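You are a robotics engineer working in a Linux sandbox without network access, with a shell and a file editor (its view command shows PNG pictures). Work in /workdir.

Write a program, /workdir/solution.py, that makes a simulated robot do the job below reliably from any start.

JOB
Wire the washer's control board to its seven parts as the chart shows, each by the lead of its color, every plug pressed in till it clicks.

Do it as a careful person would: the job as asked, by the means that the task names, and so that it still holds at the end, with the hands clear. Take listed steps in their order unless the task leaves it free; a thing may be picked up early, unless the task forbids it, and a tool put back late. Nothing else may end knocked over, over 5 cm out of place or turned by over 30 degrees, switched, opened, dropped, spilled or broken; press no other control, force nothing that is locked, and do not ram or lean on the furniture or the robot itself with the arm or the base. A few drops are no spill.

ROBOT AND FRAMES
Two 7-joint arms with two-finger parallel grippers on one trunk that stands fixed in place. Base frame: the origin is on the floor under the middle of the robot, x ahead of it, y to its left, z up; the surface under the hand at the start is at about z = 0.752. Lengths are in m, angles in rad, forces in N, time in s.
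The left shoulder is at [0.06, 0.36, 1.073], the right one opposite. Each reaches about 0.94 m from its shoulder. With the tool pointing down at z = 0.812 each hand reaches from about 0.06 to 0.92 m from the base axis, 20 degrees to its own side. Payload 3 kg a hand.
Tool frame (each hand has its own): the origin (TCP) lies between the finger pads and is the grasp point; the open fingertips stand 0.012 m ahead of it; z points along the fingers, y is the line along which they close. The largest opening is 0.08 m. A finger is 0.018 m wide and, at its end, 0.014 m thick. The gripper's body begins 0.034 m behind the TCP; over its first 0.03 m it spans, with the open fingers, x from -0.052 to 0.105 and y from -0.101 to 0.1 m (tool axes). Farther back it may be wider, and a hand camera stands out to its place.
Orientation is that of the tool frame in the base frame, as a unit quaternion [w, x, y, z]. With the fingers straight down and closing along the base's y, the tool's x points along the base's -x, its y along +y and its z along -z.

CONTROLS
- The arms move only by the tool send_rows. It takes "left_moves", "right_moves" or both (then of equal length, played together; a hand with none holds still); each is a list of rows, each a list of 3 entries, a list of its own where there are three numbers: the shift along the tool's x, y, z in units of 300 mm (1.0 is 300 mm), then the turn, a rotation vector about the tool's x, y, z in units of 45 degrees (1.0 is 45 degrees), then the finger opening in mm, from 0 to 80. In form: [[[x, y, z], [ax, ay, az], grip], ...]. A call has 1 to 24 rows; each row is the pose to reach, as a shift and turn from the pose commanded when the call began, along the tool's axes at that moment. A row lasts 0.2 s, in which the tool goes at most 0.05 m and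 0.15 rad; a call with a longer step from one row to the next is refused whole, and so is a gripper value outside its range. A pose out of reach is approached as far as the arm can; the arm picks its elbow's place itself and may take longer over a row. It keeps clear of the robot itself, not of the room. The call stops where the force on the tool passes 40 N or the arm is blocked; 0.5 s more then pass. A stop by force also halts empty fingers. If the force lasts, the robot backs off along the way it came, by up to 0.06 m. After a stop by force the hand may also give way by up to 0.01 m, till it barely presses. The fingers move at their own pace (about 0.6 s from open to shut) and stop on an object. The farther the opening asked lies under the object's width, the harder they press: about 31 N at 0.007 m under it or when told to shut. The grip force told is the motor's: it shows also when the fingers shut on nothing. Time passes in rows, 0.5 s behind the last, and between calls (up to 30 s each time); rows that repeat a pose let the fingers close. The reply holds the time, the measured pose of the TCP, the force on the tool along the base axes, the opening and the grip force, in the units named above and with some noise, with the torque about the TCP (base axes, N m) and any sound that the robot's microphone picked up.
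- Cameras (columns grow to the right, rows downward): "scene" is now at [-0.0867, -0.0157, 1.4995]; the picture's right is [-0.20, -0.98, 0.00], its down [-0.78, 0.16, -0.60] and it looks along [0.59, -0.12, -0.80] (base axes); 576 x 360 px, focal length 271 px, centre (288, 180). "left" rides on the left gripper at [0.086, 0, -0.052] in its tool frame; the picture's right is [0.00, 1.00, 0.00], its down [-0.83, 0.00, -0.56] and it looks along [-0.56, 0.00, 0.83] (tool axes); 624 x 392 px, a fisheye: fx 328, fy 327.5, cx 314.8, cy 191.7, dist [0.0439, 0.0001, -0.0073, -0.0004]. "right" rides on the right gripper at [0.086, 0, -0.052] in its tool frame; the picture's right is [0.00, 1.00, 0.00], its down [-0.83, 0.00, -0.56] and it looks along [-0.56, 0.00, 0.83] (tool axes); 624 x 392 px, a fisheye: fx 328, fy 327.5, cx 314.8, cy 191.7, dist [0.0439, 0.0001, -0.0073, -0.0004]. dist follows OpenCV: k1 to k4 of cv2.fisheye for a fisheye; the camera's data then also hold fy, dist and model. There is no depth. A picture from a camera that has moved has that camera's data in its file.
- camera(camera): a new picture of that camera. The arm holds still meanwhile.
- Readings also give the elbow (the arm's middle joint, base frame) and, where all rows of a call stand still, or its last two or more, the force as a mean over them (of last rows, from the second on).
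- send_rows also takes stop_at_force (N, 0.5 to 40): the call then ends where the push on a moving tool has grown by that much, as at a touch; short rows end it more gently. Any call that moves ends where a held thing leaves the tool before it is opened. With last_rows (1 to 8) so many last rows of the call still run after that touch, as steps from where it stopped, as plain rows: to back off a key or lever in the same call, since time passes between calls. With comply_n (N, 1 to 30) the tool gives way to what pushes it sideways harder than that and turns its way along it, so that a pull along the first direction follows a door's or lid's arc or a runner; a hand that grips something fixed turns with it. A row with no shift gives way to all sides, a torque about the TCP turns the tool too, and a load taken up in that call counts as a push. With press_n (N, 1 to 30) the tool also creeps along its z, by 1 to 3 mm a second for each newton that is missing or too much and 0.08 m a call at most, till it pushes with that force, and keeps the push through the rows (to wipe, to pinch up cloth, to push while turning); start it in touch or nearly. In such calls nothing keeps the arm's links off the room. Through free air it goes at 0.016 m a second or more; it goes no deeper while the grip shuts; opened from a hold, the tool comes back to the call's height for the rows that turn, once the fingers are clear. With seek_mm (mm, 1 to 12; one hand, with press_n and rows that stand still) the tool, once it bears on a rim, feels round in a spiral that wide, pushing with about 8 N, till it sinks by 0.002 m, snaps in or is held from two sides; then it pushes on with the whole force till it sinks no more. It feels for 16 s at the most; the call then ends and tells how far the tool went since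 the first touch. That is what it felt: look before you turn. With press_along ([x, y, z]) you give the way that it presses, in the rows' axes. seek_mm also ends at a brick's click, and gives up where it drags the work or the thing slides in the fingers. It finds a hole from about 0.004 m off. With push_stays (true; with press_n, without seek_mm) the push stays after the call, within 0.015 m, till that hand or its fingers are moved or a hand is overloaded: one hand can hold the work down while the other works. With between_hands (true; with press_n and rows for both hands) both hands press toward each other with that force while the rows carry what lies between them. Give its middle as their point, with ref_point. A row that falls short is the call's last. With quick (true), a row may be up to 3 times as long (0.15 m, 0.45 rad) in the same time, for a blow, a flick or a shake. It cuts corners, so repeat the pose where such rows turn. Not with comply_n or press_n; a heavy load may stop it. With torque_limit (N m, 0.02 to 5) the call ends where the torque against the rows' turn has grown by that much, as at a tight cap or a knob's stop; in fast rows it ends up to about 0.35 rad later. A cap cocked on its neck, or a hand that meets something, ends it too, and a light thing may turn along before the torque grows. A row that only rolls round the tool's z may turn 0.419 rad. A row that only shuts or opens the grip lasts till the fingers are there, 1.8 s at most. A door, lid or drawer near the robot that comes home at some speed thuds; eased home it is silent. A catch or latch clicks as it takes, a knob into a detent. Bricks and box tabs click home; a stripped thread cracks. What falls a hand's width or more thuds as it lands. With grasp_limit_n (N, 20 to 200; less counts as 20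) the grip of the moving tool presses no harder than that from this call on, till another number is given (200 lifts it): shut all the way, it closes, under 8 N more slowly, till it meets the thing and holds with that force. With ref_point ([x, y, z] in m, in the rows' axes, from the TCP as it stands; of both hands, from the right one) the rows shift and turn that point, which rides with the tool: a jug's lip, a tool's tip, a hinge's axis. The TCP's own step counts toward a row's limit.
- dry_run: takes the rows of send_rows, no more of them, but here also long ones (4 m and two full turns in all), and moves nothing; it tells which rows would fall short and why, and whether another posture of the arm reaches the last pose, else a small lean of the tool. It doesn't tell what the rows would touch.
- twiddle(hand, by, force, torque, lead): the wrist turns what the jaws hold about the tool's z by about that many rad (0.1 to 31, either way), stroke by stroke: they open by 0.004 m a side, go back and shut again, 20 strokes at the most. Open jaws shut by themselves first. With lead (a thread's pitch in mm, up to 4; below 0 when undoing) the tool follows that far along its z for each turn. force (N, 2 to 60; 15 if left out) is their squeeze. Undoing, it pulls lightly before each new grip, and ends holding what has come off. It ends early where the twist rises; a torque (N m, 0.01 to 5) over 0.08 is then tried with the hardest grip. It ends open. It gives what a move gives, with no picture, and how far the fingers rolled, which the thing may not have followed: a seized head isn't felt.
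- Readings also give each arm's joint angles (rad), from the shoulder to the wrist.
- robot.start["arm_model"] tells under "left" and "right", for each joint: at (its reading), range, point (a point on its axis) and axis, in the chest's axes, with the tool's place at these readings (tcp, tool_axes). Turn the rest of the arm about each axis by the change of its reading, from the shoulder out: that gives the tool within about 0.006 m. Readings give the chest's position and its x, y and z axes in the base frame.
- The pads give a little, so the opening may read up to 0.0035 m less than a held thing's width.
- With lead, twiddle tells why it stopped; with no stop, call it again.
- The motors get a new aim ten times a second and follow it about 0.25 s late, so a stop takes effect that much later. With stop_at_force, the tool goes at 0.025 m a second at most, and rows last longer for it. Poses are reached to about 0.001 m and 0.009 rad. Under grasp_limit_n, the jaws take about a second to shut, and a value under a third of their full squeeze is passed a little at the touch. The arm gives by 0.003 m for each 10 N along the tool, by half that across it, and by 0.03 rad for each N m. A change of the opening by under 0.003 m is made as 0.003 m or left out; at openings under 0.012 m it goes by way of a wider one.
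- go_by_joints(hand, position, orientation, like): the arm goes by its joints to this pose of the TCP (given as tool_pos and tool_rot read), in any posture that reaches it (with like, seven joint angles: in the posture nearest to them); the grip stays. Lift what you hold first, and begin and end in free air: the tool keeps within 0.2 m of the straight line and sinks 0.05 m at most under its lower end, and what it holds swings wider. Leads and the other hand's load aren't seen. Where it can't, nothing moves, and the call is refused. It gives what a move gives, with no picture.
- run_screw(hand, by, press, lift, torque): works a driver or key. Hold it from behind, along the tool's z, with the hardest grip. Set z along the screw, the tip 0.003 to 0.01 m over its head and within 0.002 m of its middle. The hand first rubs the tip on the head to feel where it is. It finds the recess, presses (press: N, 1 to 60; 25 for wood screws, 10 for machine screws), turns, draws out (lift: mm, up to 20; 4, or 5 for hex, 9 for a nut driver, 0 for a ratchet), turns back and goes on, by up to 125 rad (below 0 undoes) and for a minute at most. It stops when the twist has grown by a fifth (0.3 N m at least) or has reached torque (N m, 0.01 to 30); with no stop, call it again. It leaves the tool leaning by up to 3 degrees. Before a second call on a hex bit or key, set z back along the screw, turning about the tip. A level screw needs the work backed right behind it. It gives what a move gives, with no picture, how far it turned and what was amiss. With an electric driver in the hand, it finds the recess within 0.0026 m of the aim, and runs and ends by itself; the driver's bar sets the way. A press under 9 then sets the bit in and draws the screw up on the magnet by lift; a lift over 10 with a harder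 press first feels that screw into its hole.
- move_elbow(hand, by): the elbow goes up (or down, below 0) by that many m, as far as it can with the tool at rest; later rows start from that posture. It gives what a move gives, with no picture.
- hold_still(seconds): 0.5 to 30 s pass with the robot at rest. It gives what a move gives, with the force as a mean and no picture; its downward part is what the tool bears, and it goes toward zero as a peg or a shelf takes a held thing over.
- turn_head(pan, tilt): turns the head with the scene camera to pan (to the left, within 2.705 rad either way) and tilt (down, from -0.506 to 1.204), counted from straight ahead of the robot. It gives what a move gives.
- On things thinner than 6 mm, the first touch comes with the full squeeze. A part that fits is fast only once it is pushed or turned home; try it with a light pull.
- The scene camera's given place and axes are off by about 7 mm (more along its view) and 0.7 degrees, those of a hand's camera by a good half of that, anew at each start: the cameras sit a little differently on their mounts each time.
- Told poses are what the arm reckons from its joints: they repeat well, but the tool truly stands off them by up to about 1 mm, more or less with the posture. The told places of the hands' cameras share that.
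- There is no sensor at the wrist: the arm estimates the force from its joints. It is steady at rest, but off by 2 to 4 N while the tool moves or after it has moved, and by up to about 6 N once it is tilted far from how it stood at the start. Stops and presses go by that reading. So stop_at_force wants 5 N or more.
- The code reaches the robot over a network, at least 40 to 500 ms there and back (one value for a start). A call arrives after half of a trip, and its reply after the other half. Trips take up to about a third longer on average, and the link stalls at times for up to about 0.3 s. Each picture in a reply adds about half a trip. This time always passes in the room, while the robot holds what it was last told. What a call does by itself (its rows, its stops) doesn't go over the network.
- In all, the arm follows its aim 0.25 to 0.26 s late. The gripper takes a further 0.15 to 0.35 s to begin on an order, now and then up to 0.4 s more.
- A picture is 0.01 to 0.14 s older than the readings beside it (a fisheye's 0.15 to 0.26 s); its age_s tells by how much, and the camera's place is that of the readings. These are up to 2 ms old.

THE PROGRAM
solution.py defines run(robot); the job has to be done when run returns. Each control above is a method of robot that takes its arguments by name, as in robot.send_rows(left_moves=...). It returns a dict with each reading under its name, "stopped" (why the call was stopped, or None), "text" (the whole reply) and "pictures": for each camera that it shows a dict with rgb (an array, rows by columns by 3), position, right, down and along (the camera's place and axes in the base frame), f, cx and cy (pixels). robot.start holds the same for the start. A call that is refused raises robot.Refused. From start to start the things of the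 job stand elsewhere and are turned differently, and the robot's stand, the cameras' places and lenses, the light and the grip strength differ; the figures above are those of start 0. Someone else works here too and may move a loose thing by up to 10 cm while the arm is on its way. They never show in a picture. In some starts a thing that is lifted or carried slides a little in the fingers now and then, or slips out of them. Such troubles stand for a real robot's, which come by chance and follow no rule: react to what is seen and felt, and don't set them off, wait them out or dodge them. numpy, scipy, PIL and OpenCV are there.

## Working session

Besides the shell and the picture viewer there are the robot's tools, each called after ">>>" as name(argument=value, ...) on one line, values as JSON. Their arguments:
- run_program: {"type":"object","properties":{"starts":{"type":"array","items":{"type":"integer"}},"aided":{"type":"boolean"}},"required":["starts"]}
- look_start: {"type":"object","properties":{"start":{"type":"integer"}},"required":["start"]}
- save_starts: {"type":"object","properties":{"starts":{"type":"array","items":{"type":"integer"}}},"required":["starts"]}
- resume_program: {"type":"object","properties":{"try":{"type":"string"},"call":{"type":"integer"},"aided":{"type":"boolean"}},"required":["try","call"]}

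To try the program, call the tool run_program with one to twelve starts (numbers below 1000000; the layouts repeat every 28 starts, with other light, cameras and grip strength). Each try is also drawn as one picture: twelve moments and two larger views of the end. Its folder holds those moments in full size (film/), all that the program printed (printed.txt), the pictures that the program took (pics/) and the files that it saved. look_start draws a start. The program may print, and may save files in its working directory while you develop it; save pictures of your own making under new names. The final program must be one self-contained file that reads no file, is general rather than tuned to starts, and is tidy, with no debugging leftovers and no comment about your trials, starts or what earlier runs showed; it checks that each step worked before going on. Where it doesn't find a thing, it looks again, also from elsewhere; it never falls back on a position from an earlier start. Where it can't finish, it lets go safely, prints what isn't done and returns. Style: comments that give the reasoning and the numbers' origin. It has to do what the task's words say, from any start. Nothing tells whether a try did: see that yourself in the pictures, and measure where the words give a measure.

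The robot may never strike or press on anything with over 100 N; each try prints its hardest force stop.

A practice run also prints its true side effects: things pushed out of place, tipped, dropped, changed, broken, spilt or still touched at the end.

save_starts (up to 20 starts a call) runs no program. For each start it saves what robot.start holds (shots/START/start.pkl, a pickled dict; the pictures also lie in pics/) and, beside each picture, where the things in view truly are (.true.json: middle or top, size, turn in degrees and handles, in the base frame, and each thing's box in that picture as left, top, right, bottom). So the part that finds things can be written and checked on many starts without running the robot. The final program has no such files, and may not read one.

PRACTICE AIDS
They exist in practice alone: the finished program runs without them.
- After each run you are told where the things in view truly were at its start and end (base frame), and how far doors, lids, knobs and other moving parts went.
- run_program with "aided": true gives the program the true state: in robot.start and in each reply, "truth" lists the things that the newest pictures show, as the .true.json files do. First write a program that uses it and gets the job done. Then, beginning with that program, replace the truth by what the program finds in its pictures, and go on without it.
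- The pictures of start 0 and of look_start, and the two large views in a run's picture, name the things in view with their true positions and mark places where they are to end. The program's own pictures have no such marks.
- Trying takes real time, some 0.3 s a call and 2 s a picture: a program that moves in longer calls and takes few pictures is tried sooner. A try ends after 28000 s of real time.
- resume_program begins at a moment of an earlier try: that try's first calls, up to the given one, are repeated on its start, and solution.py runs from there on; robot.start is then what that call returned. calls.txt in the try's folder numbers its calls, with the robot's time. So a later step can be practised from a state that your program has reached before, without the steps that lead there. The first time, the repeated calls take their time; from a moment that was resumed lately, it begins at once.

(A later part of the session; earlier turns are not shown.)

View /workdir/v/a.png

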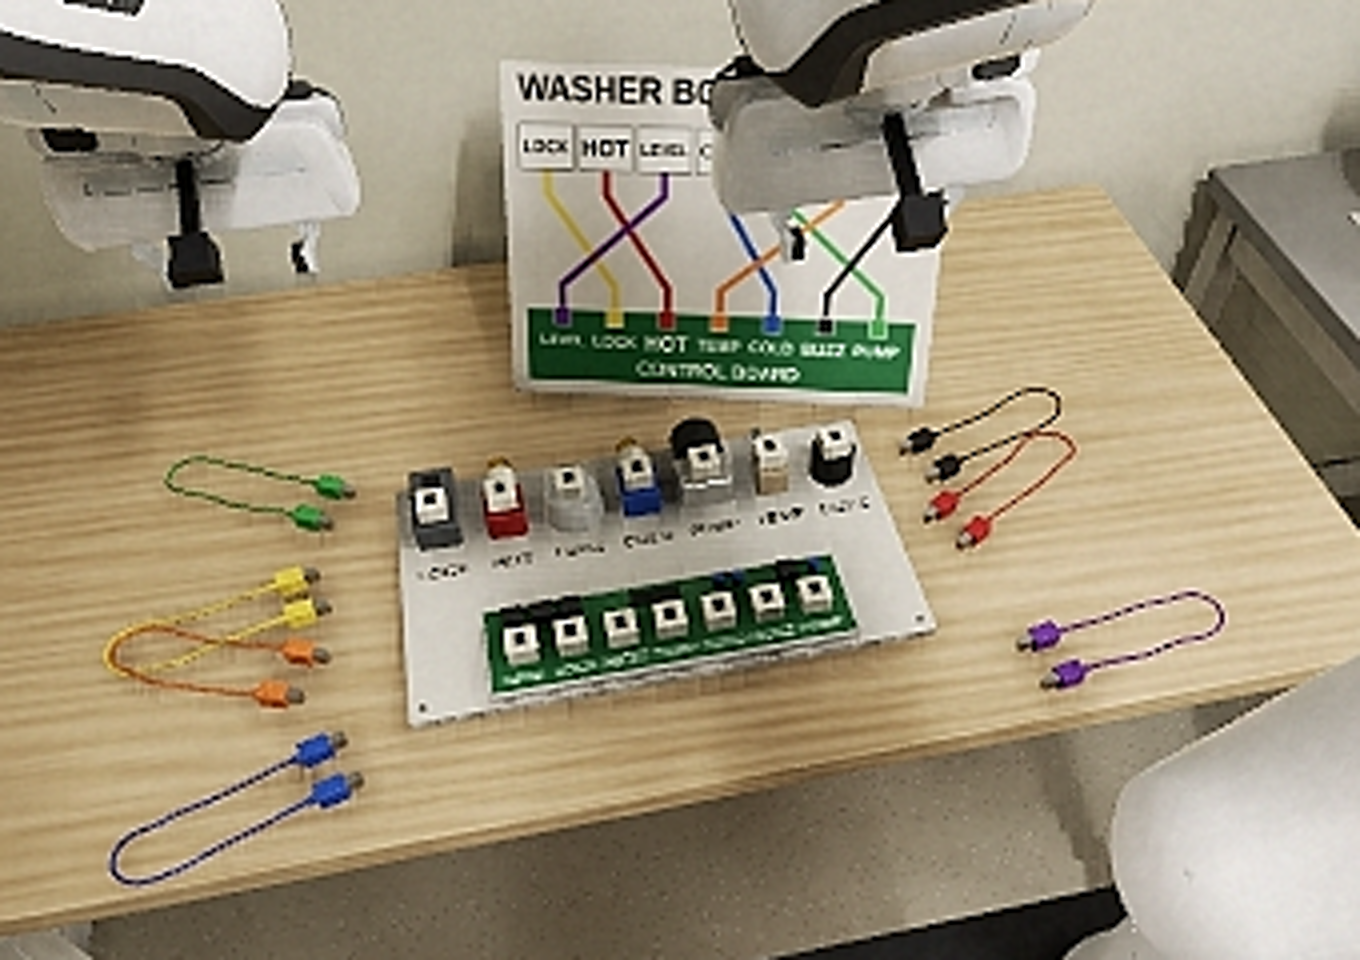

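View /workdir/v/b.png

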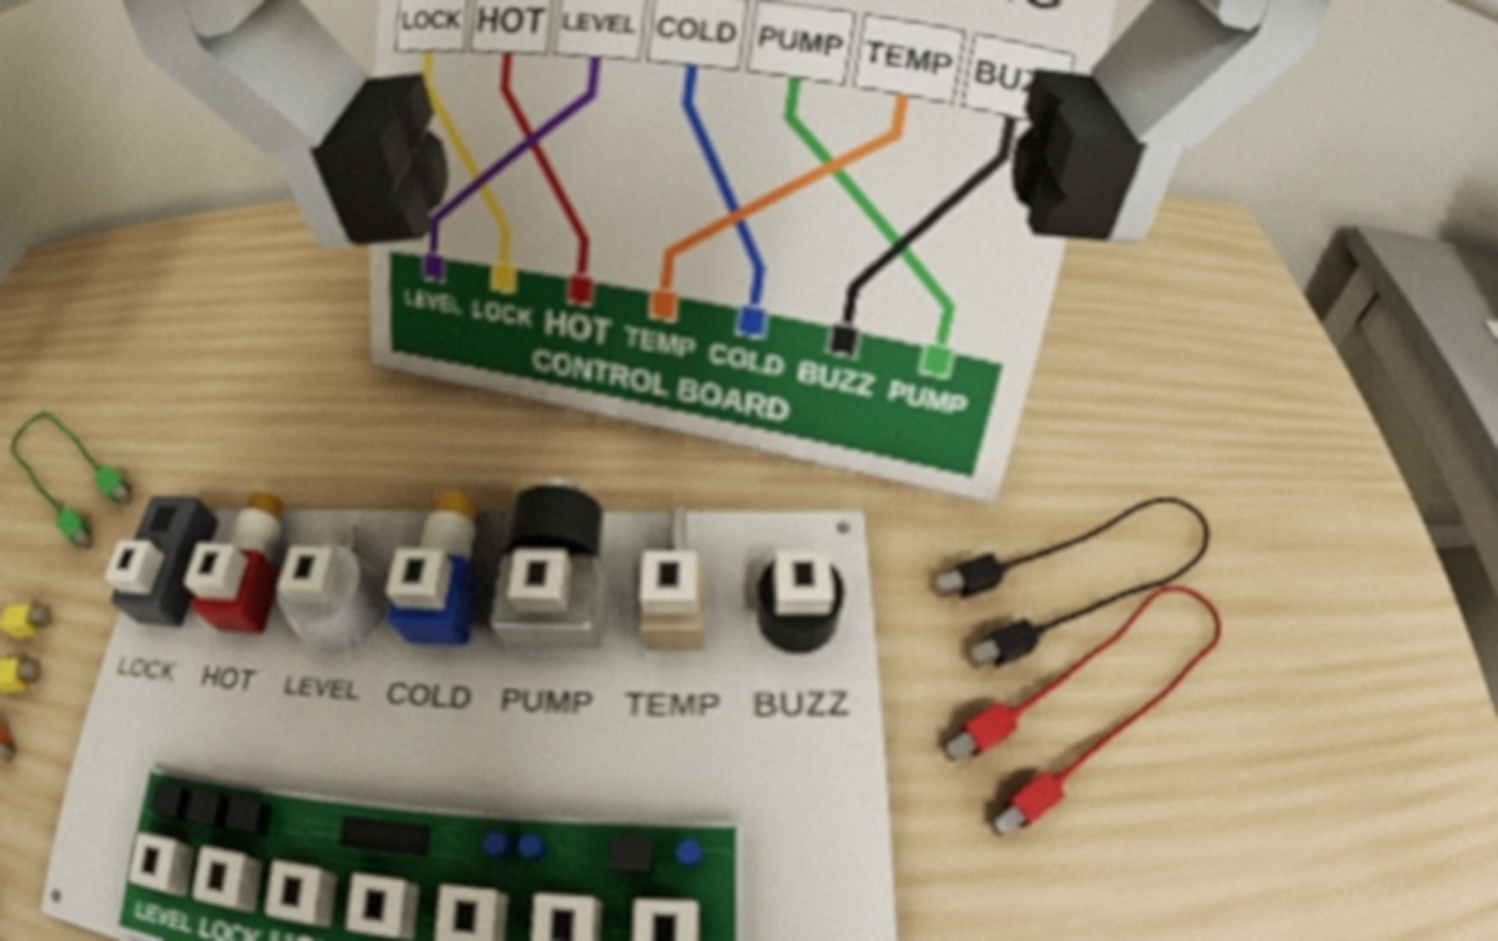

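View /workdir/v/c0.png

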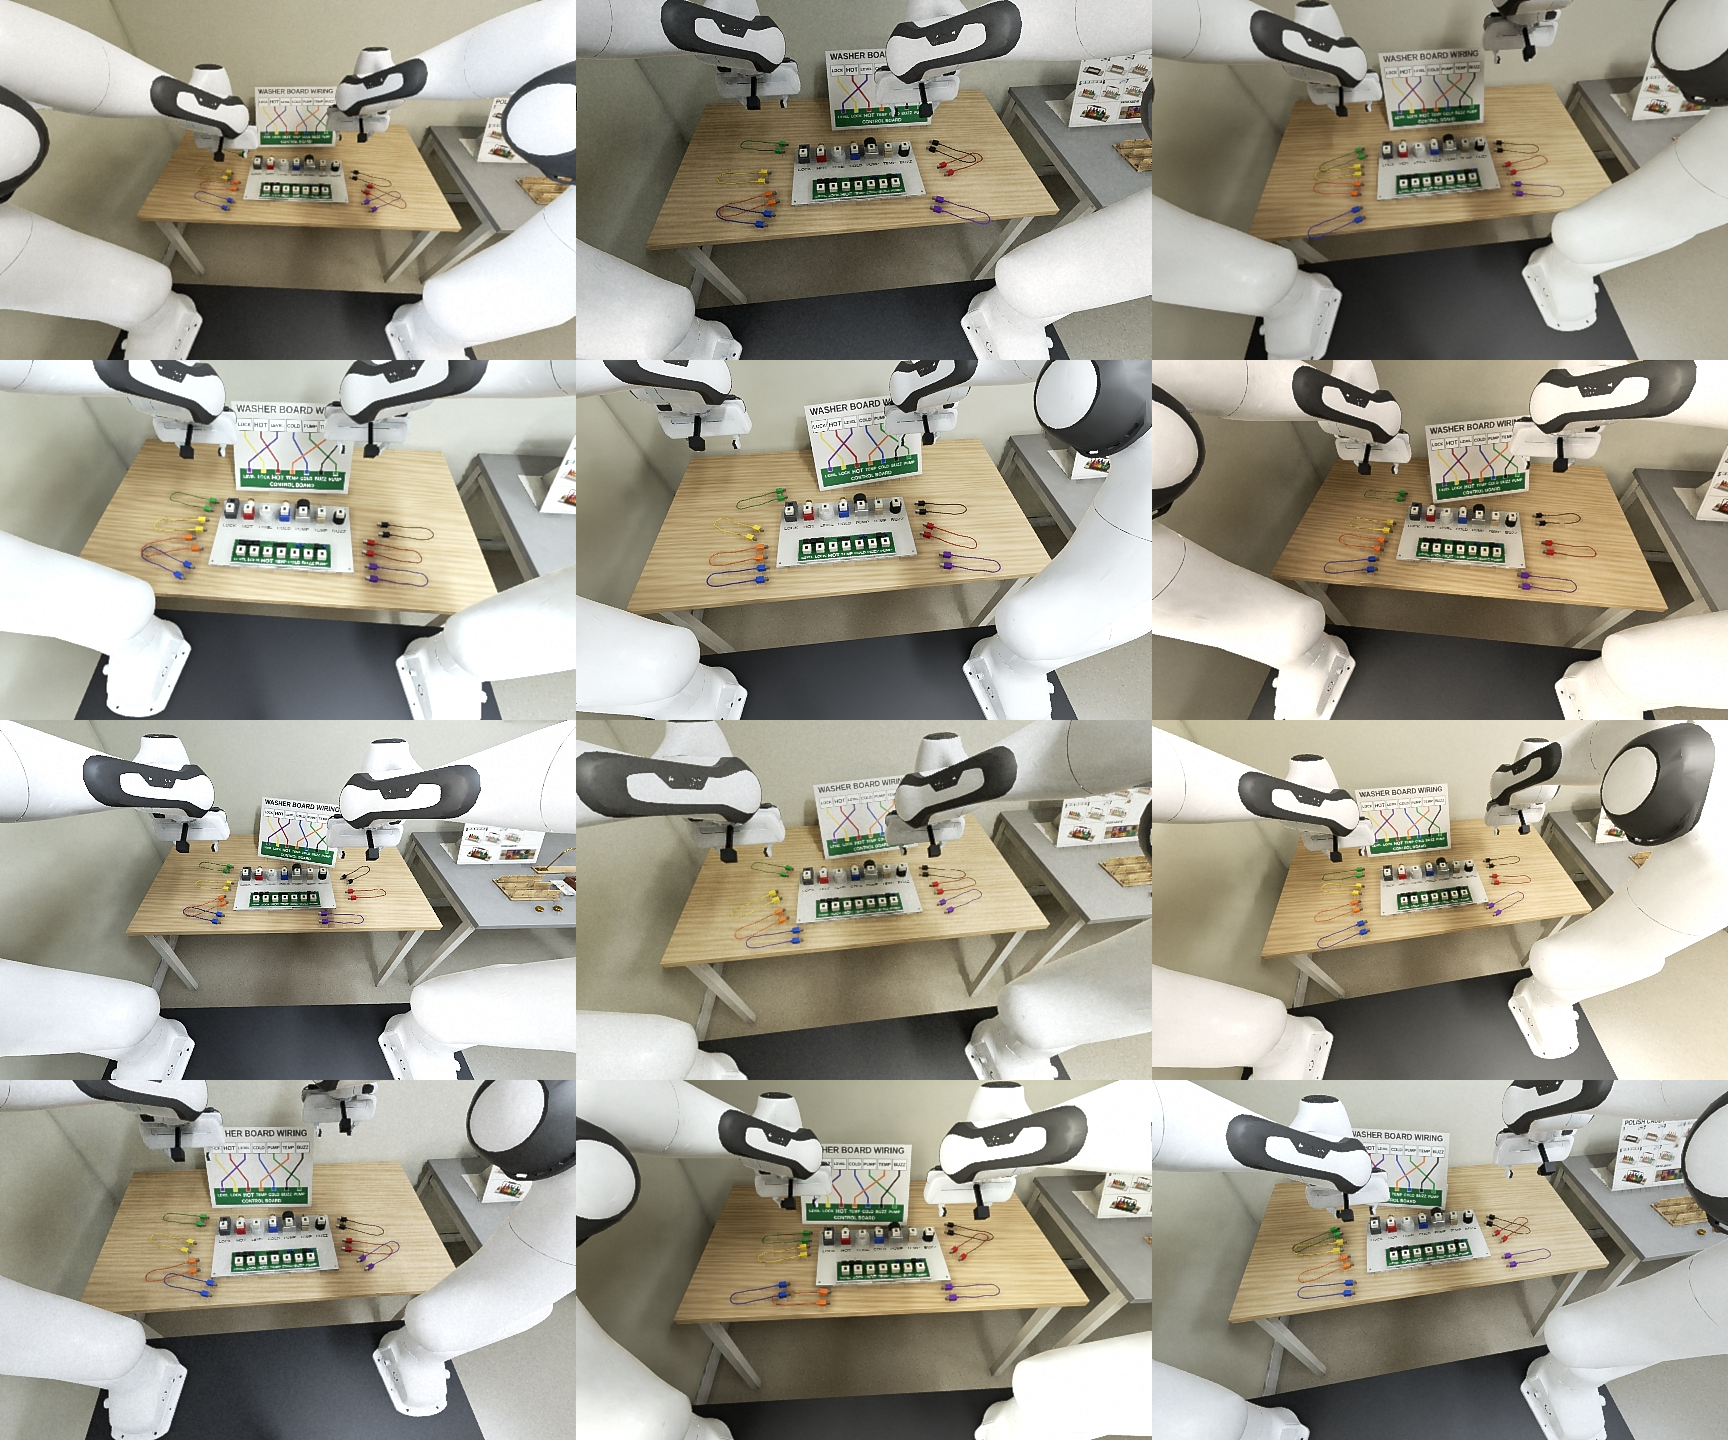

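View /workdir/v/c1.png

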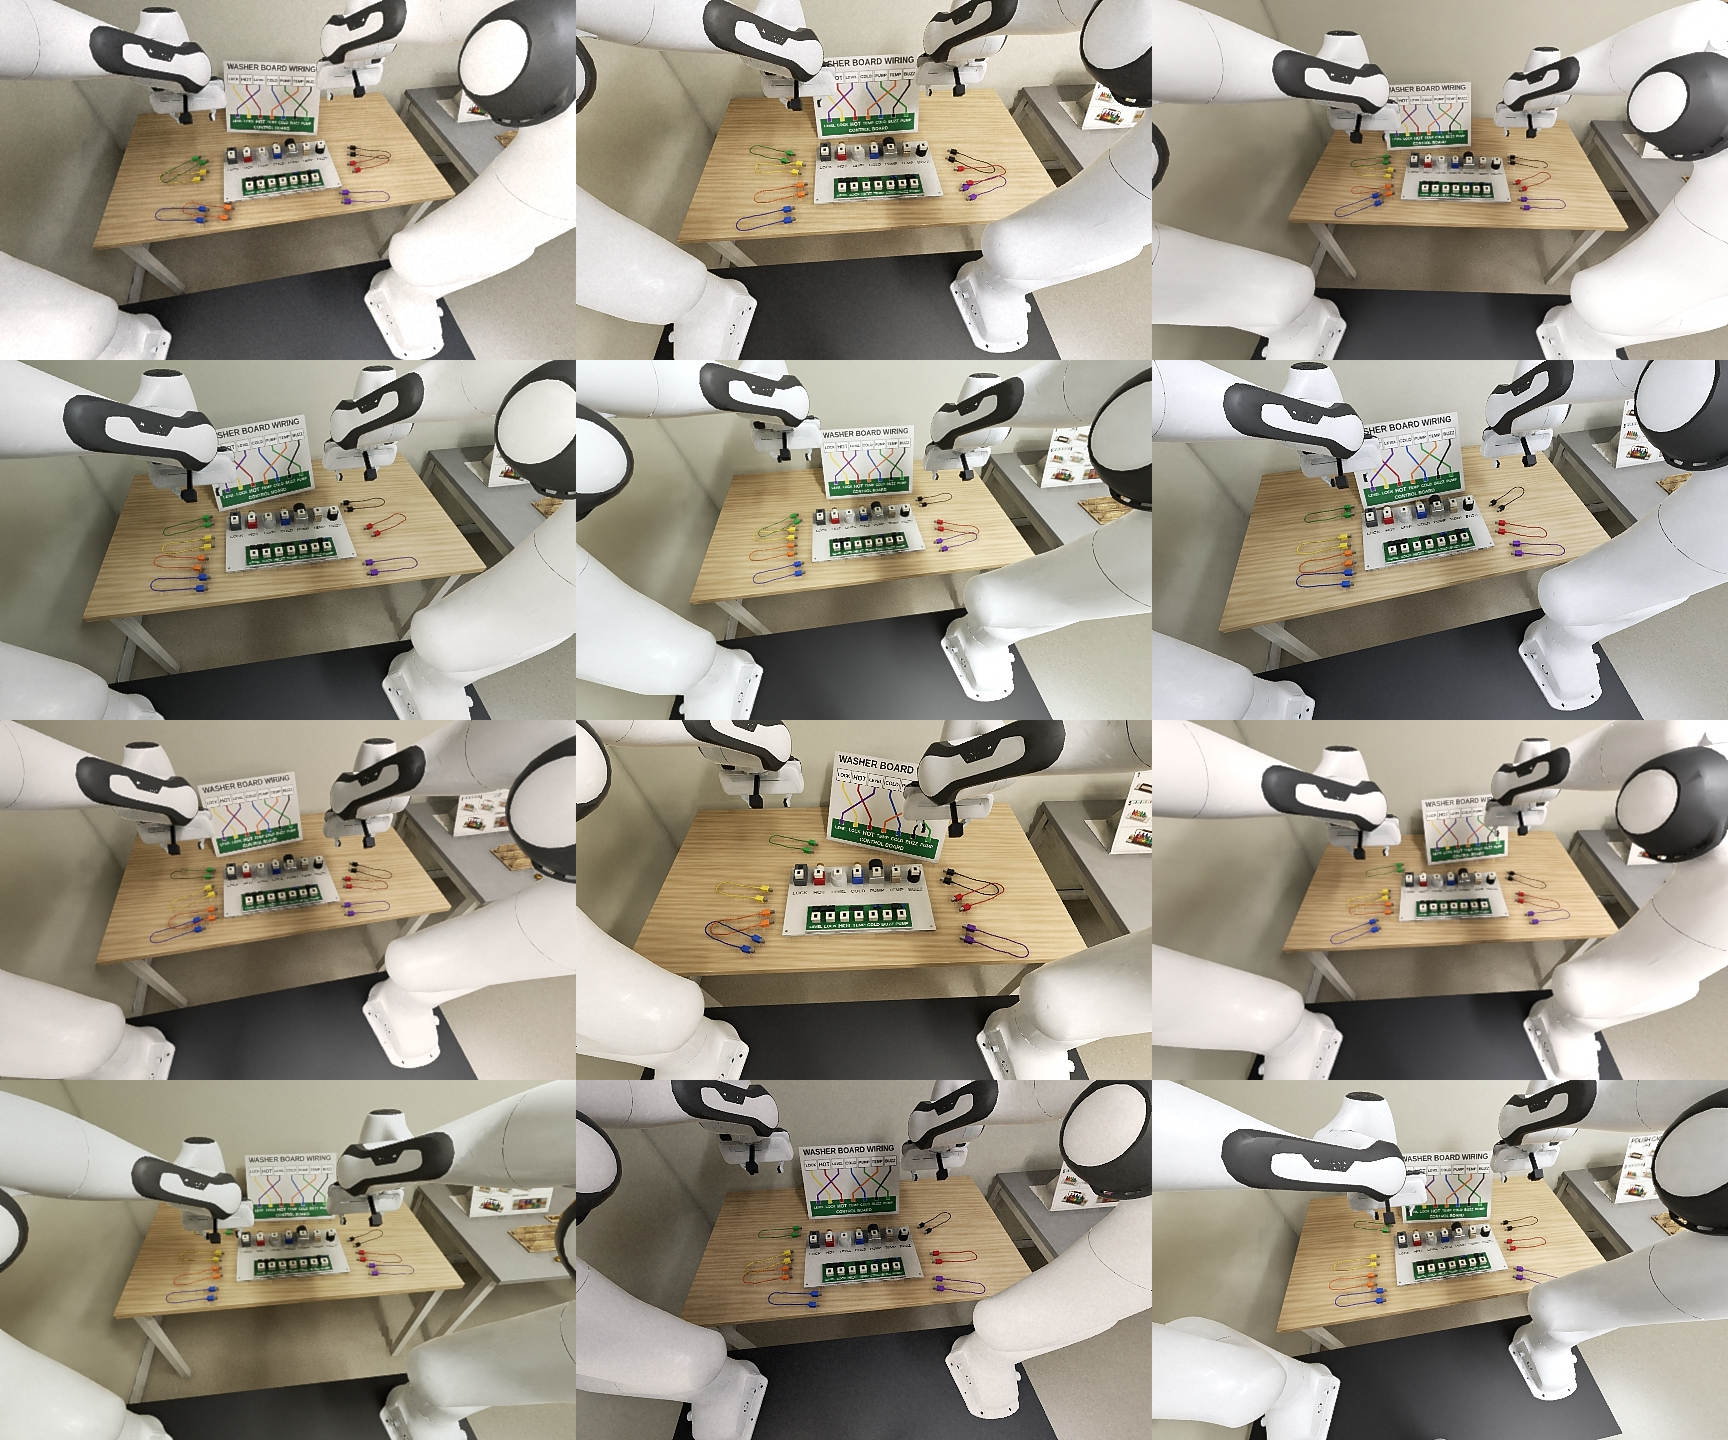

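```bash
cd /workdir; python3 -c "
import json,pickle,numpy as np
for i in range(28):
    names={}
    for c in ['scene','left','right']:
        for t in json.load(open(f'shots/{i}/pics/000_{c}.true.json'))['things']:
            names[(t['name'],tuple(t.get('centre',t.get('top',[]))))]=t
    d=pickle.load(open(f'shots/{i}/start.pkl','rb'))
    print(i,d['left_tool_pos'],d['right_tool_pos'],d['chest position'],d['pictures']['scene']['f'],d['pictures']['left']['f'], sorted(set(k[0] for k in names if 'plug' not in k[0] and 'lead' not in k[0])))
    print('    ',' '.join(f\"{k[0].split()[0]}{k[1]}/{t['yaw']:.0f}/{t.get('tilt')}\" for k,t in sorted(names.items()) if 'plug' in k[0]))
"
```

```text
0 [0.6699, 0.1774, 1.0125] [0.5277, -0.2563, 1.0681] [0.0001, -0.0, 1.0731] 271.4 328.0 []
     blue(0.365, 0.181, 0.748)/-75/90 blue(0.405, 0.193, 0.748)/-72/90 green(0.656, 0.2, 0.748)/-119/90 green(0.692, 0.179, 0.748)/-123/90 purple(0.342, -0.411, 0.748)/-82/90 purple(0.383, -0.405, 0.748)/-79/90 red(0.507, -0.392, 0.748)/-65/90 red(0.544, -0.373, 0.748)/-66/90 yellow(0.547, 0.206, 0.748)/-78/88 yellow(0.586, 0.215, 0.748)/-138/90
1 [0.5025, 0.2275, 1.0096] [0.5846, -0.195, 1.029] [0.0002, -0.0001, 1.0731] 223.7 328.0 []
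     blue(0.462, 0.287, 0.748)/-112/90 blue(0.501, 0.272, 0.748)/-109/90 green(0.803, 0.282, 0.748)/-112/90 green(0.842, 0.265, 0.748)/-116/90 purple(0.478, -0.318, 0.748)/-64/89 purple(0.516, -0.295, 0.748)/118/90 red(0.575, -0.307, 0.748)/-123/89 red(0.612, -0.329, 0.748)/-119/89 yellow(0.63, 0.324, 0.748)/-103/90 yellow(0.671, 0.315, 0.748)/-101/90
2 [0.5864, 0.1933, 1.0524] [0.5023, -0.1954, 1.064] [0.0001, -0.0, 1.073] 283.5 328.0 []
     blue(0.396, 0.261, 0.748)/-113/90 blue(0.433, 0.24, 0.748)/-106/89 green(0.721, 0.233, 0.748)/-104/90 green(0.762, 0.221, 0.748)/-108/90 purple(0.4, -0.291, 0.748)/-115/90 purple(0.438, -0.309, 0.748)/-84/90 red(0.546, -0.378, 0.748)/-28/90 red(0.585, -0.364, 0.748)/-69/89 yellow(0.573, 0.277, 0.748)/-95/90 yellow(0.615, 0.273, 0.748)/-93/90
3 [0.5534, 0.2035, 0.998] [0.5992, -0.3006, 1.1017] [0.0002, 0.0002, 1.073] 238.3 328.0 []
     blue(0.293, 0.228, 0.748)/-80/90 blue(0.333, 0.241, 0.748)/-73/90 green(0.571, 0.238, 0.748)/-56/90 green(0.61, 0.253, 0.748)/-30/90 purple(0.331, -0.331, 0.748)/-99/90 purple(0.372, -0.337, 0.748)/-96/90 red(0.424, -0.334, 0.748)/-80/90 red(0.465, -0.325, 0.748)/-81/90 yellow(0.483, 0.244, 0.748)/166/90 yellow(0.52, 0.25, 0.748)/-120/90
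4 [0.5049, 0.2651, 1.0249] [0.5195, -0.1491, 1.0391] [0.0001, 0.0, 1.0731] 274.0 328.0 []
     blue(0.265, 0.35, 0.748)/-146/90 blue(0.303, 0.332, 0.748)/-129/90 green(0.532, 0.323, 0.748)/-104/90 green(0.573, 0.311, 0.748)/-108/90 purple(0.295, -0.228, 0.748)/-94/90 purple(0.337, -0.23, 0.748)/-91/90 red(0.386, -0.226, 0.748)/-101/90 red(0.427, -0.232, 0.748)/-103/90 yellow(0.442, 0.328, 0.748)/-88/90 yellow(0.484, 0.329, 0.748)/-86/90
5 [0.6024, 0.3126, 1.0661] [0.6447, -0.2379, 1.0096] [-0.0001, -0.0001, 1.073] 283.4 328.0 []
     blue(0.371, 0.263, 0.748)/-92/90 blue(0.413, 0.263, 0.748)/-89/90 green(0.722, 0.226, 0.748)/-76/90 green(0.762, 0.236, 0.748)/-80/90 purple(0.36, -0.304, 0.748)/-103/90 purple(0.401, -0.313, 0.748)/-100/90 red(0.489, -0.27, 0.748)/-120/90 red(0.526, -0.289, 0.748)/-121/90 yellow(0.537, 0.317, 0.748)/-117/90 yellow(0.574, 0.298, 0.748)/-115/90
6 [0.5369, 0.2601, 1.0352] [0.5186, -0.2036, 1.0865] [-0.0001, 0.0, 1.073] 257.0 328.0 []
     blue(0.359, 0.296, 0.748)/-84/90 blue(0.401, 0.302, 0.748)/-81/90 green(0.711, 0.264, 0.748)/-92/90 green(0.753, 0.262, 0.748)/-96/90 purple(0.341, -0.213, 0.748)/-90/90 purple(0.383, -0.213, 0.748)/-87/90 red(0.487, -0.312, 0.748)/-94/90 red(0.529, -0.313, 0.748)/-95/90 yellow(0.535, 0.28, 0.748)/-96/90 yellow(0.577, 0.276, 0.748)/-94/90
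7 [0.5157, 0.2584, 1.1011] [0.4757, -0.2204, 1.0974] [-0.0, 0.0, 1.073] 226.8 328.0 []
     blue(0.498, 0.285, 0.748)/-103/90 blue(0.535, 0.274, 0.748)/-107/89 green(0.816, 0.295, 0.748)/-108/90 green(0.856, 0.281, 0.748)/-112/90 purple(0.489, -0.159, 0.748)/-92/90 purple(0.531, -0.16, 0.748)/-89/90 red(0.619, -0.305, 0.748)/-86/90 red(0.661, -0.3, 0.748)/-87/90 yellow(0.69, 0.271, 0.748)/-100/90 yellow(0.732, 0.263, 0.748)/-98/90
8 [0.4827, 0.2228, 1.0861] [0.5087, -0.2246, 1.0322] [0.0001, 0.0001, 1.0733] 268.8 328.0 []
     blue(0.441, 0.165, 0.748)/-91/90 blue(0.483, 0.167, 0.748)/-87/90 green(0.768, 0.236, 0.748)/-113/90 green(0.807, 0.218, 0.748)/-117/90 purple(0.504, -0.368, 0.748)/-69/90 purple(0.543, -0.352, 0.748)/-65/90 red(0.597, -0.358, 0.748)/-83/90 red(0.638, -0.351, 0.748)/-84/90 yellow(0.635, 0.251, 0.748)/-64/90 yellow(0.672, 0.269, 0.748)/-62/90
9 [0.5388, 0.1846, 1.012] [0.5819, -0.3897, 1.0109] [0.0001, 0.0001, 1.0729] 226.1 328.0 []
     blue(0.399, 0.184, 0.748)/-77/90 blue(0.439, 0.195, 0.748)/-74/90 green(0.699, 0.214, 0.748)/-89/90 green(0.741, 0.213, 0.748)/-93/90 purple(0.399, -0.339, 0.748)/-66/90 purple(0.437, -0.322, 0.748)/-63/90 red(0.56, -0.386, 0.748)/-99/90 red(0.602, -0.391, 0.748)/-100/90 yellow(0.595, 0.223, 0.748)/-105/90 yellow(0.635, 0.212, 0.748)/-103/90
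10 [0.5534, 0.2111, 1.0848] [0.6301, -0.2008, 1.0978] [0.0, 0.0, 1.073] 249.9 328.0 []
     blue(0.296, 0.232, 0.748)/-113/90 blue(0.336, 0.218, 0.748)/-106/90 green(0.609, 0.287, 0.748)/-104/90 green(0.65, 0.276, 0.748)/-108/90 purple(0.359, -0.332, 0.748)/-27/90 purple(0.397, -0.313, 0.748)/-36/90 red(0.446, -0.269, 0.748)/146/90 red(0.486, -0.28, 0.748)/-145/90 yellow(0.482, 0.325, 0.748)/-112/90 yellow(0.52, 0.309, 0.748)/-110/90
11 [0.6128, 0.1491, 1.0061] [0.491, -0.2771, 1.0556] [0.0001, 0.0, 1.0731] 289.5 328.0 []
     blue(0.48, 0.222, 0.748)/-84/90 blue(0.522, 0.228, 0.748)/-81/90 green(0.728, 0.17, 0.748)/-88/90 green(0.77, 0.17, 0.748)/-93/90 purple(0.439, -0.306, 0.748)/-86/90 purple(0.481, -0.303, 0.748)/-83/90 red(0.609, -0.39, 0.748)/-115/90 red(0.646, -0.368, 0.748)/-140/90 yellow(0.652, 0.17, 0.748)/-81/90 yellow(0.694, 0.176, 0.748)/-79/90
12 [0.5219, 0.1051, 1.0113] [0.5265, -0.3742, 1.082] [0.0002, -0.0, 1.0731] 265.8 328.0 []
     blue(0.438, 0.182, 0.748)/-98/90 blue(0.479, 0.178, 0.748)/-94/90 green(0.721, 0.233, 0.748)/-69/90 green(0.753, 0.247, 0.748)/-52/90 purple(0.459, -0.384, 0.748)/-84/90 purple(0.501, -0.38, 0.748)/-81/90 red(0.583, -0.397, 0.748)/-58/90 red(0.62, -0.379, 0.748)/-63/90 yellow(0.635, 0.229, 0.748)/-74/90 yellow(0.677, 0.219, 0.748)/-52/90
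13 [0.5843, 0.1532, 1.0352] [0.6016, -0.3198, 1.0564] [0.0001, 0.0001, 1.0731] 245.8 328.0 []
     blue(0.397, 0.201, 0.748)/-120/90 blue(0.442, 0.195, 0.748)/-104/89 green(0.677, 0.204, 0.748)/-165/90 green(0.706, 0.236, 0.748)/-73/90 purple(0.39, -0.317, 0.748)/-96/90 purple(0.432, -0.322, 0.748)/-93/90 red(0.53, -0.407, 0.748)/-78/90 red(0.57, -0.399, 0.748)/-95/90 yellow(0.586, 0.222, 0.748)/-103/90 yellow(0.622, 0.201, 0.748)/-89/90
14 [0.5532, 0.121, 1.0114] [0.5854, -0.3142, 1.0108] [0.0, 0.0, 1.073] 249.3 328.0 []
     blue(0.304, 0.2, 0.748)/-84/90 blue(0.346, 0.206, 0.748)/-81/90 green(0.557, 0.239, 0.748)/-68/90 green(0.595, 0.223, 0.748)/-116/90 purple(0.345, -0.419, 0.748)/-68/90 purple(0.385, -0.405, 0.748)/-19/90 red(0.406, -0.427, 0.748)/-81/90 red(0.474, -0.414, 0.748)/-88/90 yellow(0.498, 0.193, 0.748)/-107/90 yellow(0.538, 0.181, 0.748)/-157/90
15 [0.5085, 0.2321, 1.0637] [0.6355, -0.2728, 0.9966] [-0.0001, -0.0003, 1.0731] 236.5 328.0 []
     blue(0.491, 0.257, 0.748)/-67/90 blue(0.529, 0.275, 0.748)/-123/90 green(0.727, 0.267, 0.748)/-80/90 green(0.769, 0.274, 0.748)/-84/90 purple(0.484, -0.325, 0.748)/-87/90 purple(0.526, -0.322, 0.748)/-84/90 red(0.58, -0.336, 0.748)/-65/90 red(0.618, -0.317, 0.748)/-66/90 yellow(0.637, 0.241, 0.748)/-96/90 yellow(0.678, 0.236, 0.748)/-94/90
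16 [0.5105, 0.1399, 1.0444] [0.5668, -0.3011, 1.0136] [-0.0, -0.0001, 1.0731] 275.6 328.0 []
     blue(0.408, 0.198, 0.748)/-100/90 blue(0.449, 0.192, 0.748)/-97/90 green(0.692, 0.189, 0.748)/-78/90 green(0.733, 0.196, 0.748)/-83/90 purple(0.388, -0.354, 0.748)/-87/90 purple(0.43, -0.351, 0.748)/-84/90 red(0.553, -0.424, 0.748)/-71/90 red(0.592, -0.408, 0.748)/-72/90 yellow(0.58, 0.183, 0.748)/-89/90 yellow(0.622, 0.184, 0.748)/-87/90
17 [0.6114, 0.1301, 1.0717] [0.5135, -0.3778, 1.0219] [0.0001, -0.0, 1.073] 228.5 328.0 []
     blue(0.368, 0.169, 0.748)/-86/90 blue(0.41, 0.174, 0.748)/-83/90 green(0.634, 0.186, 0.748)/-116/90 green(0.671, 0.204, 0.748)/-147/90 purple(0.401, -0.393, 0.748)/133/90 purple(0.442, -0.385, 0.748)/-170/90 red(0.508, -0.414, 0.748)/-107/89 red(0.547, -0.423, 0.748)/-127/90 yellow(0.543, 0.205, 0.748)/-71/90 yellow(0.586, 0.203, 0.748)/-95/88
18 [0.5412, 0.1013, 1.0158] [0.5294, -0.379, 1.0048] [-0.0, -0.0001, 1.073] 265.7 328.0 []
     blue(0.373, 0.18, 0.748)/-104/90 blue(0.414, 0.171, 0.748)/-101/90 green(0.678, 0.17, 0.748)/-90/90 green(0.72, 0.168, 0.748)/-95/90 purple(0.363, -0.387, 0.748)/-103/90 purple(0.404, -0.396, 0.748)/-100/90 red(0.469, -0.366, 0.748)/-114/90 red(0.508, -0.382, 0.748)/-116/90 yellow(0.529, 0.185, 0.748)/-91/90 yellow(0.571, 0.184, 0.748)/-89/90
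19 [0.561, 0.1914, 1.0089] [0.4971, -0.3297, 1.0085] [0.0, 0.0001, 1.073] 242.9 328.0 []
     blue(0.426, 0.211, 0.748)/-83/90 blue(0.467, 0.218, 0.748)/-58/90 green(0.682, 0.181, 0.748)/-98/90 green(0.723, 0.174, 0.748)/-102/90 purple(0.394, -0.338, 0.748)/-91/90 purple(0.436, -0.339, 0.748)/-88/90 red(0.527, -0.377, 0.748)/-106/90 red(0.568, -0.387, 0.748)/-107/90 yellow(0.582, 0.166, 0.748)/-71/90 yellow(0.622, 0.18, 0.748)/-69/90
20 [0.622, 0.2334, 1.0141] [0.4961, -0.211, 1.0182] [-0.0, 0.0002, 1.073] 297.7 328.0 []
     blue(0.318, 0.314, 0.748)/-122/90 blue(0.349, 0.29, 0.748)/-115/88 green(0.71, 0.172, 0.748)/-110/90 green(0.749, 0.156, 0.748)/-114/90 purple(0.326, -0.307, 0.748)/-113/90 purple(0.365, -0.323, 0.748)/-109/90 red(0.435, -0.328, 0.748)/-56/90 red(0.474, -0.312, 0.748)/-67/88 yellow(0.495, 0.305, 0.748)/-105/90 yellow(0.536, 0.294, 0.748)/-103/90
21 [0.5059, 0.1783, 1.0567] [0.618, -0.2983, 1.0406] [0.0002, 0.0001, 1.073] 230.3 328.0 []
     blue(0.426, 0.21, 0.748)/-73/90 blue(0.466, 0.224, 0.748)/-69/90 green(0.765, 0.13, 0.748)/-79/90 green(0.806, 0.137, 0.748)/-83/90 purple(0.427, -0.416, 0.748)/-83/90 purple(0.468, -0.411, 0.748)/-80/90 red(0.541, -0.39, 0.748)/-110/90 red(0.581, -0.403, 0.748)/-111/90 yellow(0.588, 0.186, 0.748)/-51/90 yellow(0.627, 0.189, 0.748)/17/90
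22 [0.5351, 0.129, 1.0047] [0.4914, -0.2761, 1.0628] [-0.0001, 0.0, 1.073] 258.3 328.0 []
     blue(0.489, 0.208, 0.748)/-94/90 blue(0.531, 0.207, 0.748)/-90/90 green(0.853, 0.162, 0.748)/-95/90 green(0.894, 0.158, 0.748)/-99/90 purple(0.542, -0.412, 0.748)/-94/90 purple(0.584, -0.414, 0.748)/-91/90 red(0.622, -0.387, 0.748)/-103/90 red(0.664, -0.395, 0.748)/-104/90 yellow(0.683, 0.206, 0.748)/-100/90 yellow(0.725, 0.199, 0.748)/-98/90
23 [0.6291, 0.2434, 1.0633] [0.5829, -0.292, 1.0303] [-0.0001, -0.0, 1.0729] 231.6 328.0 []
     blue(0.289, 0.134, 0.748)/-102/90 blue(0.33, 0.127, 0.748)/-99/90 green(0.629, 0.219, 0.748)/-92/90 green(0.67, 0.216, 0.748)/-96/90 purple(0.306, -0.316, 0.748)/-103/90 purple(0.347, -0.325, 0.748)/-99/90 red(0.423, -0.345, 0.748)/-94/90 red(0.465, -0.346, 0.748)/-95/90 yellow(0.495, 0.24, 0.748)/-92/90 yellow(0.535, 0.243, 0.748)/92/90
24 [0.4086, 0.0349, 1.0676] [0.5091, -0.3805, 1.0707] [-0.0002, 0.0001, 1.0728] 222.1 328.0 []
     blue(0.309, 0.137, 0.748)/-96/90 blue(0.351, 0.134, 0.748)/-92/90 green(0.662, 0.105, 0.748)/-111/90 green(0.7, 0.089, 0.748)/-115/90 purple(0.317, -0.398, 0.748)/-113/90 purple(0.355, -0.415, 0.748)/-111/90 red(0.46, -0.426, 0.748)/-92/90 red(0.502, -0.426, 0.748)/-93/90 yellow(0.478, 0.158, 0.748)/-90/90 yellow(0.52, 0.158, 0.748)/-88/90
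25 [0.5487, 0.3018, 1.0814] [0.4999, -0.1876, 1.0194] [0.0001, 0.0001, 1.0732] 295.0 328.0 []
     blue(0.347, 0.263, 0.748)/-78/90 blue(0.388, 0.274, 0.748)/-74/90 green(0.643, 0.315, 0.748)/-104/90 green(0.684, 0.304, 0.748)/-108/90 purple(0.423, -0.271, 0.748)/-89/90 purple(0.465, -0.27, 0.748)/-85/90 red(0.51, -0.308, 0.748)/-77/90 red(0.551, -0.297, 0.748)/-78/90 yellow(0.528, 0.288, 0.748)/-92/90 yellow(0.57, 0.286, 0.748)/-90/90
26 [0.602, 0.2638, 1.0991] [0.5352, -0.1905, 1.0896] [-0.0001, -0.0, 1.0731] 222.4 328.0 []
     blue(0.439, 0.292, 0.748)/-90/90 blue(0.481, 0.293, 0.748)/-87/90 green(0.811, 0.261, 0.748)/-74/90 green(0.851, 0.271, 0.748)/-78/90 purple(0.49, -0.27, 0.748)/-92/90 purple(0.532, -0.272, 0.748)/-89/90 red(0.582, -0.293, 0.748)/-114/90 red(0.621, -0.308, 0.748)/-115/90 yellow(0.63, 0.314, 0.748)/-87/90 yellow(0.672, 0.316, 0.748)/-85/90
27 [0.5459, 0.1085, 1.0056] [0.4125, -0.3838, 1.0144] [-0.0, 0.0002, 1.073] 215.5 328.0 []
     blue(0.322, 0.15, 0.748)/-179/90 blue(0.362, 0.14, 0.748)/-153/90 green(0.616, 0.13, 0.748)/-117/90 green(0.653, 0.11, 0.748)/-121/90 purple(0.318, -0.41, 0.748)/-97/90 purple(0.36, -0.415, 0.748)/-93/90 red(0.46, -0.434, 0.748)/-102/90 red(0.501, -0.441, 0.748)/-103/90 yellow(0.496, 0.129, 0.748)/-80/90 yellow(0.537, 0.137, 0.748)/-78/90
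```

>>> look_start(start=11)

```text
time: 0.0
left_tool_pos: [0.6128, 0.1491, 1.0061]
left_tool_rot: [0.0, 0.001, 1.0, 0.0]
left_wrist_force: [0.0, 0.0, 0.0]
left_ft_torque: [0.0, 0.0, 0.0]
left_grip_width: 0.08
left_grasp_force: 0.0
left_joint angles: [0.29, 0.195, 0.077, 1.991, -0.019, 0.956, 0.375]
left_elbow: [0.1942, 0.3131, 1.367]
right_tool_pos: [0.491, -0.2771, 1.0556]
right_tool_rot: [0.0, 0.001, 1.0, 0.0]
right_wrist_force: [0.0, 0.0, 0.0]
right_ft_torque: [0.0, 0.0, 0.0]
right_grip_width: 0.08
right_grasp_force: 0.2
right_joint angles: [0.106, -0.309, 0.08, 2.445, 0.03, 1.005, 0.168]
right_elbow: [0.0409, -0.355, 1.3988]
chest position: [0.0001, 0.0, 1.0731]
chest axes: [[1.0, -0.0004, 0.0], [0.0004, 1.0, 0.0], [0.0, 0.0, 1.0]]
head pan, tilt: [-0.045, 0.833]
pictures: runs/003_start11/pics/000_scene.png, runs/003_start11/pics/000_right.png, runs/003_start11/pics/000_left.png
```

```bash
cd /workdir; ls -R runs | head -30
```

```text
runs:
003_start11

runs/003_start11:
pics

runs/003_start11/pics:
000_left.json
000_left.png
000_right.json
000_right.png
000_scene.json
000_scene.png
```

View /workdir/runs/003_start11/pics/000_right.png

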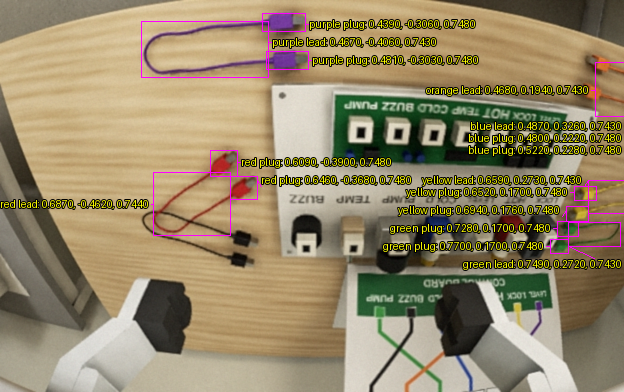

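```bash
mkdir -p /workdir/dev; cd /workdir; cat > dev/base.py <<'EOF'
import numpy as np, cv2, time, pickle
from scipy.spatial.transform import Rotation as Rot

def quat_R(q): return Rot.from_quat([q[1],q[2],q[3],q[0]]).as_matrix()
def R_quat(R):
    q=Rot.from_matrix(R).as_quat(); return [float(q[3]),float(q[0]),float(q[1]),float(q[2])]
def rotv(v): return Rot.from_rotvec(v).as_matrix()
DOWN=np.diag([-1.,1.,-1.])
def tool_R(yaw,pitch):
    "pitch>0: fingers point forward (along yaw), camera side lower"
    return rotv([0,0,yaw])@rotv([0,-pitch,0])@DOWN

class Bot:
    def __init__(s,robot):
        s.r=robot; s.last=robot.start
        s.grip={h:robot.start[h+'_grip_width']*1000 for h in ('left','right')}
        s.cmd={h:s.pose(h) for h in ('left','right')}
    def pose(s,h): return np.array(s.last[h+'_tool_pos']),quat_R(s.last[h+'_tool_rot'])
    def move(s,h,p,R,grip=None,step=0.045,turn=0.14,**kw):
        if grip is not None: s.grip[h]=grip
        p=np.array(p,float)
        while True:
            p0,R0=s.pose(h)
            d=R0.T@(p-p0); w=Rot.from_matrix(R0.T@R).as_rotvec()
            n=max(1,int(np.ceil(max(np.linalg.norm(d)/step,np.linalg.norm(w)/turn))))
            rows=[[list(d*k/n/0.3),list(w*k/n/(np.pi/4)),float(s.grip[h])] for k in range(1,min(n,24)+1)]
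            s.last=s.r.send_rows(**{h+'_moves':rows},**kw)
            if n<=24 or s.last['stopped']: break
        if s.last['stopped']: print('STOPPED',s.last['stopped'])
        return s.last
    def look(s,c):
        s.last=s.r.camera(camera=c); return s.last['pictures'][c]
    def view(s,h,target,dist,yaw,pitch,grip=None):
        R=tool_R(yaw,pitch)
        al=R@np.array([-0.56,0,0.83]); p=np.array(target)-al*dist-R@np.array([0.086,0,-0.052])
        s.move(h,p,R,grip); return s.look(h)
EOF
cat > dev/e1.py <<'EOF'
def run(robot):
    b=Bot(robot); t0=time.time()
    r=np.radians
    b.move('left',[0.45,0.40,1.05],DOWN)
    print(b.last['text'], list(b.last['pictures']))
    b.view('right',[0.53,-0.10,0.76],0.32,0,r(-30))
    print(b.last['text'])
    b.view('right',[0.53,-0.10,0.76],0.24,0,r(-30))
    b.view('right',[0.48,-0.10,0.77],0.16,0,r(-34))
    b.view('right',[0.48,-0.10,0.77],0.20,0,r(0))
    b.view('right',[0.53,-0.10,0.77],0.25,r(60),r(0))
    b.view('right',[0.53,-0.10,0.77],0.25,r(90),r(15))
    b.view('right',[0.525,-0.38,0.748],0.135,0,r(-30))
    b.view('right',[0.525,-0.38,0.748],0.135,r(-65),r(0))
    b.view('right',[0.525,-0.38,0.748],0.135,r(25),r(10))
    b.view('right',[0.36,-0.41,0.748],0.135,0,r(-30))
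    b.move('right',[0.45,-0.15,0.95],tool_R(r(90),r(60)),grip=16)
    b.move('left',[0.30,0.10,1.0],tool_R(r(-50),r(35)))
    b.look('left'); b.look('scene'); b.look('right')
    print(time.time()-t0)
EOF
cat dev/base.py dev/e1.py > solution.py
```

```text
(no output)
```

>>> run_program(starts=[0])

```text
start 0: the program crashed; ended at 6 s after 3 calls; force stops 0; side effects: none; picture: runs/004_start0/film.png
truly, at the start (base frame, m): yellow lead middle [0.547, 0.31, 0.745]; yellow plug middle [0.547, 0.206, 0.748], turned -78.0 degrees; yellow plug middle [0.586, 0.215, 0.748], turned -138.0 degrees; red lead middle [0.578, -0.47, 0.743]; red plug middle [0.507, -0.392, 0.748], turned -65.0 degrees; red plug middle [0.544, -0.373, 0.748], turned -66.0 degrees; purple lead middle [0.377, -0.509, 0.743]; purple plug middle [0.342, -0.411, 0.748], turned -82.0 degrees; purple plug middle [0.383, -0.405, 0.748], turned -79.0 degrees; blue lead middle [0.355, 0.284, 0.743]; blue plug middle [0.365, 0.181, 0.748], turned -75.0 degrees; blue plug middle [0.405, 0.193, 0.748], turned -72.0 degrees; green lead middle [0.725, 0.278, 0.743]; green plug middle [0.656, 0.2, 0.748], turned -119.0 degrees; green plug middle [0.692, 0.179, 0.748], turned -123.0 degrees; orange lead middle [0.521, 0.31, 0.744]
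truly, at the end (base frame, m): yellow lead middle [0.547, 0.31, 0.745]; yellow plug middle [0.547, 0.206, 0.748], turned -78.0 degrees; yellow plug middle [0.586, 0.215, 0.748], turned -138.0 degrees; red lead middle [0.578, -0.47, 0.743]; red plug middle [0.507, -0.392, 0.748], turned -65.0 degrees; red plug middle [0.544, -0.373, 0.748], turned -66.0 degrees; purple lead middle [0.377, -0.509, 0.743]; purple plug middle [0.342, -0.411, 0.748], turned -82.0 degrees; purple plug middle [0.383, -0.405, 0.748], turned -79.0 degrees; blue lead middle [0.355, 0.284, 0.743]; blue plug middle [0.365, 0.181, 0.748], turned -75.0 degrees; blue plug middle [0.405, 0.193, 0.748], turned -72.0 degrees; green lead middle [0.725, 0.278, 0.743]; green plug middle [0.656, 0.2, 0.748], turned -119.0 degrees; green plug middle [0.692, 0.179, 0.748], turned -123.0 degrees; orange lead middle [0.521, 0.31, 0.744]
time: 2.4
left_tool_pos: [0.4491, 0.4, 1.049]
left_tool_rot: [0.001, 0.001, 1.0, -0.001]
left_wrist_force: [1.6, 0.6, -1.2]
left_ft_torque: [-0.09, 0.26, 0.0]
left_grip_width: 0.08
left_grasp_force: 0.0
left_joint angles: [-0.005, -0.459, -0.096, 2.595, -0.047, 1.002, -0.066]
left_elbow: [-0.007, 0.368, 1.393]
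right_tool_pos: [0.528, -0.2563, 1.0678]
right_tool_rot: [0.0, 0.001, 1.0, 0.0]
right_wrist_force: [-0.9, -1.8, -0.4]
right_ft_torque: [0.25, -0.1, -0.06]
right_grip_width: 0.08
right_grasp_force: 0.0
right_joint angles: [0.103, -0.201, 0.112, 2.302, 0.026, 1.038, 0.199]
right_elbow: [0.0761, -0.349, 1.399]
left joints allow a turn about the tool's z of: [4.363, -2.967]
chest position: [0.0004, -0.0001, 1.0731]
chest axes: [[1.0, 0.0001, -0.0003], [-0.0001, 1.0, 0.0001], [0.0003, -0.0001, 1.0]]
head pan, tilt: [-0.201, 0.927] []
taken
Traceback (most recent call last):
  File "solution.py", line 44, in run
    b.view('right',[0.53,-0.10,0.76],0.24,0,r(-30))
    ~~~~~~^^^^^^^^^^^^^^^^^^^^^^^^^^^^^^^^^^^^^^^^^
  File "solution.py", line 36, in view
    s.move(h,p,R,grip); return s.look(h)
    ~~~~~~^^^^^^^^^^^^
  File "solution.py", line 23, in move
    p0,R0=s.pose(h)
          ~~~~~~^^^
  File "solution.py", line 18, in pose
    def pose(s,h): return np.array(s.last[h+'_tool_pos']),quat_R(s.last[h+'_tool_rot'])
                                   ~~~~~~^^^^^^^^^^^^^^^
KeyError: 'right_tool_pos'
```

```bash
cd /workdir; sed -i "s/s.last=s.r.camera(camera=c); return s.last\['pictures'\]\[c\]/return s.r.camera(camera=c)['pictures'][c]/" dev/base.py; sed -i "/print(b.last/d" dev/e1.py; cat dev/base.py dev/e1.py > solution.py
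```

```text
(no output)
```

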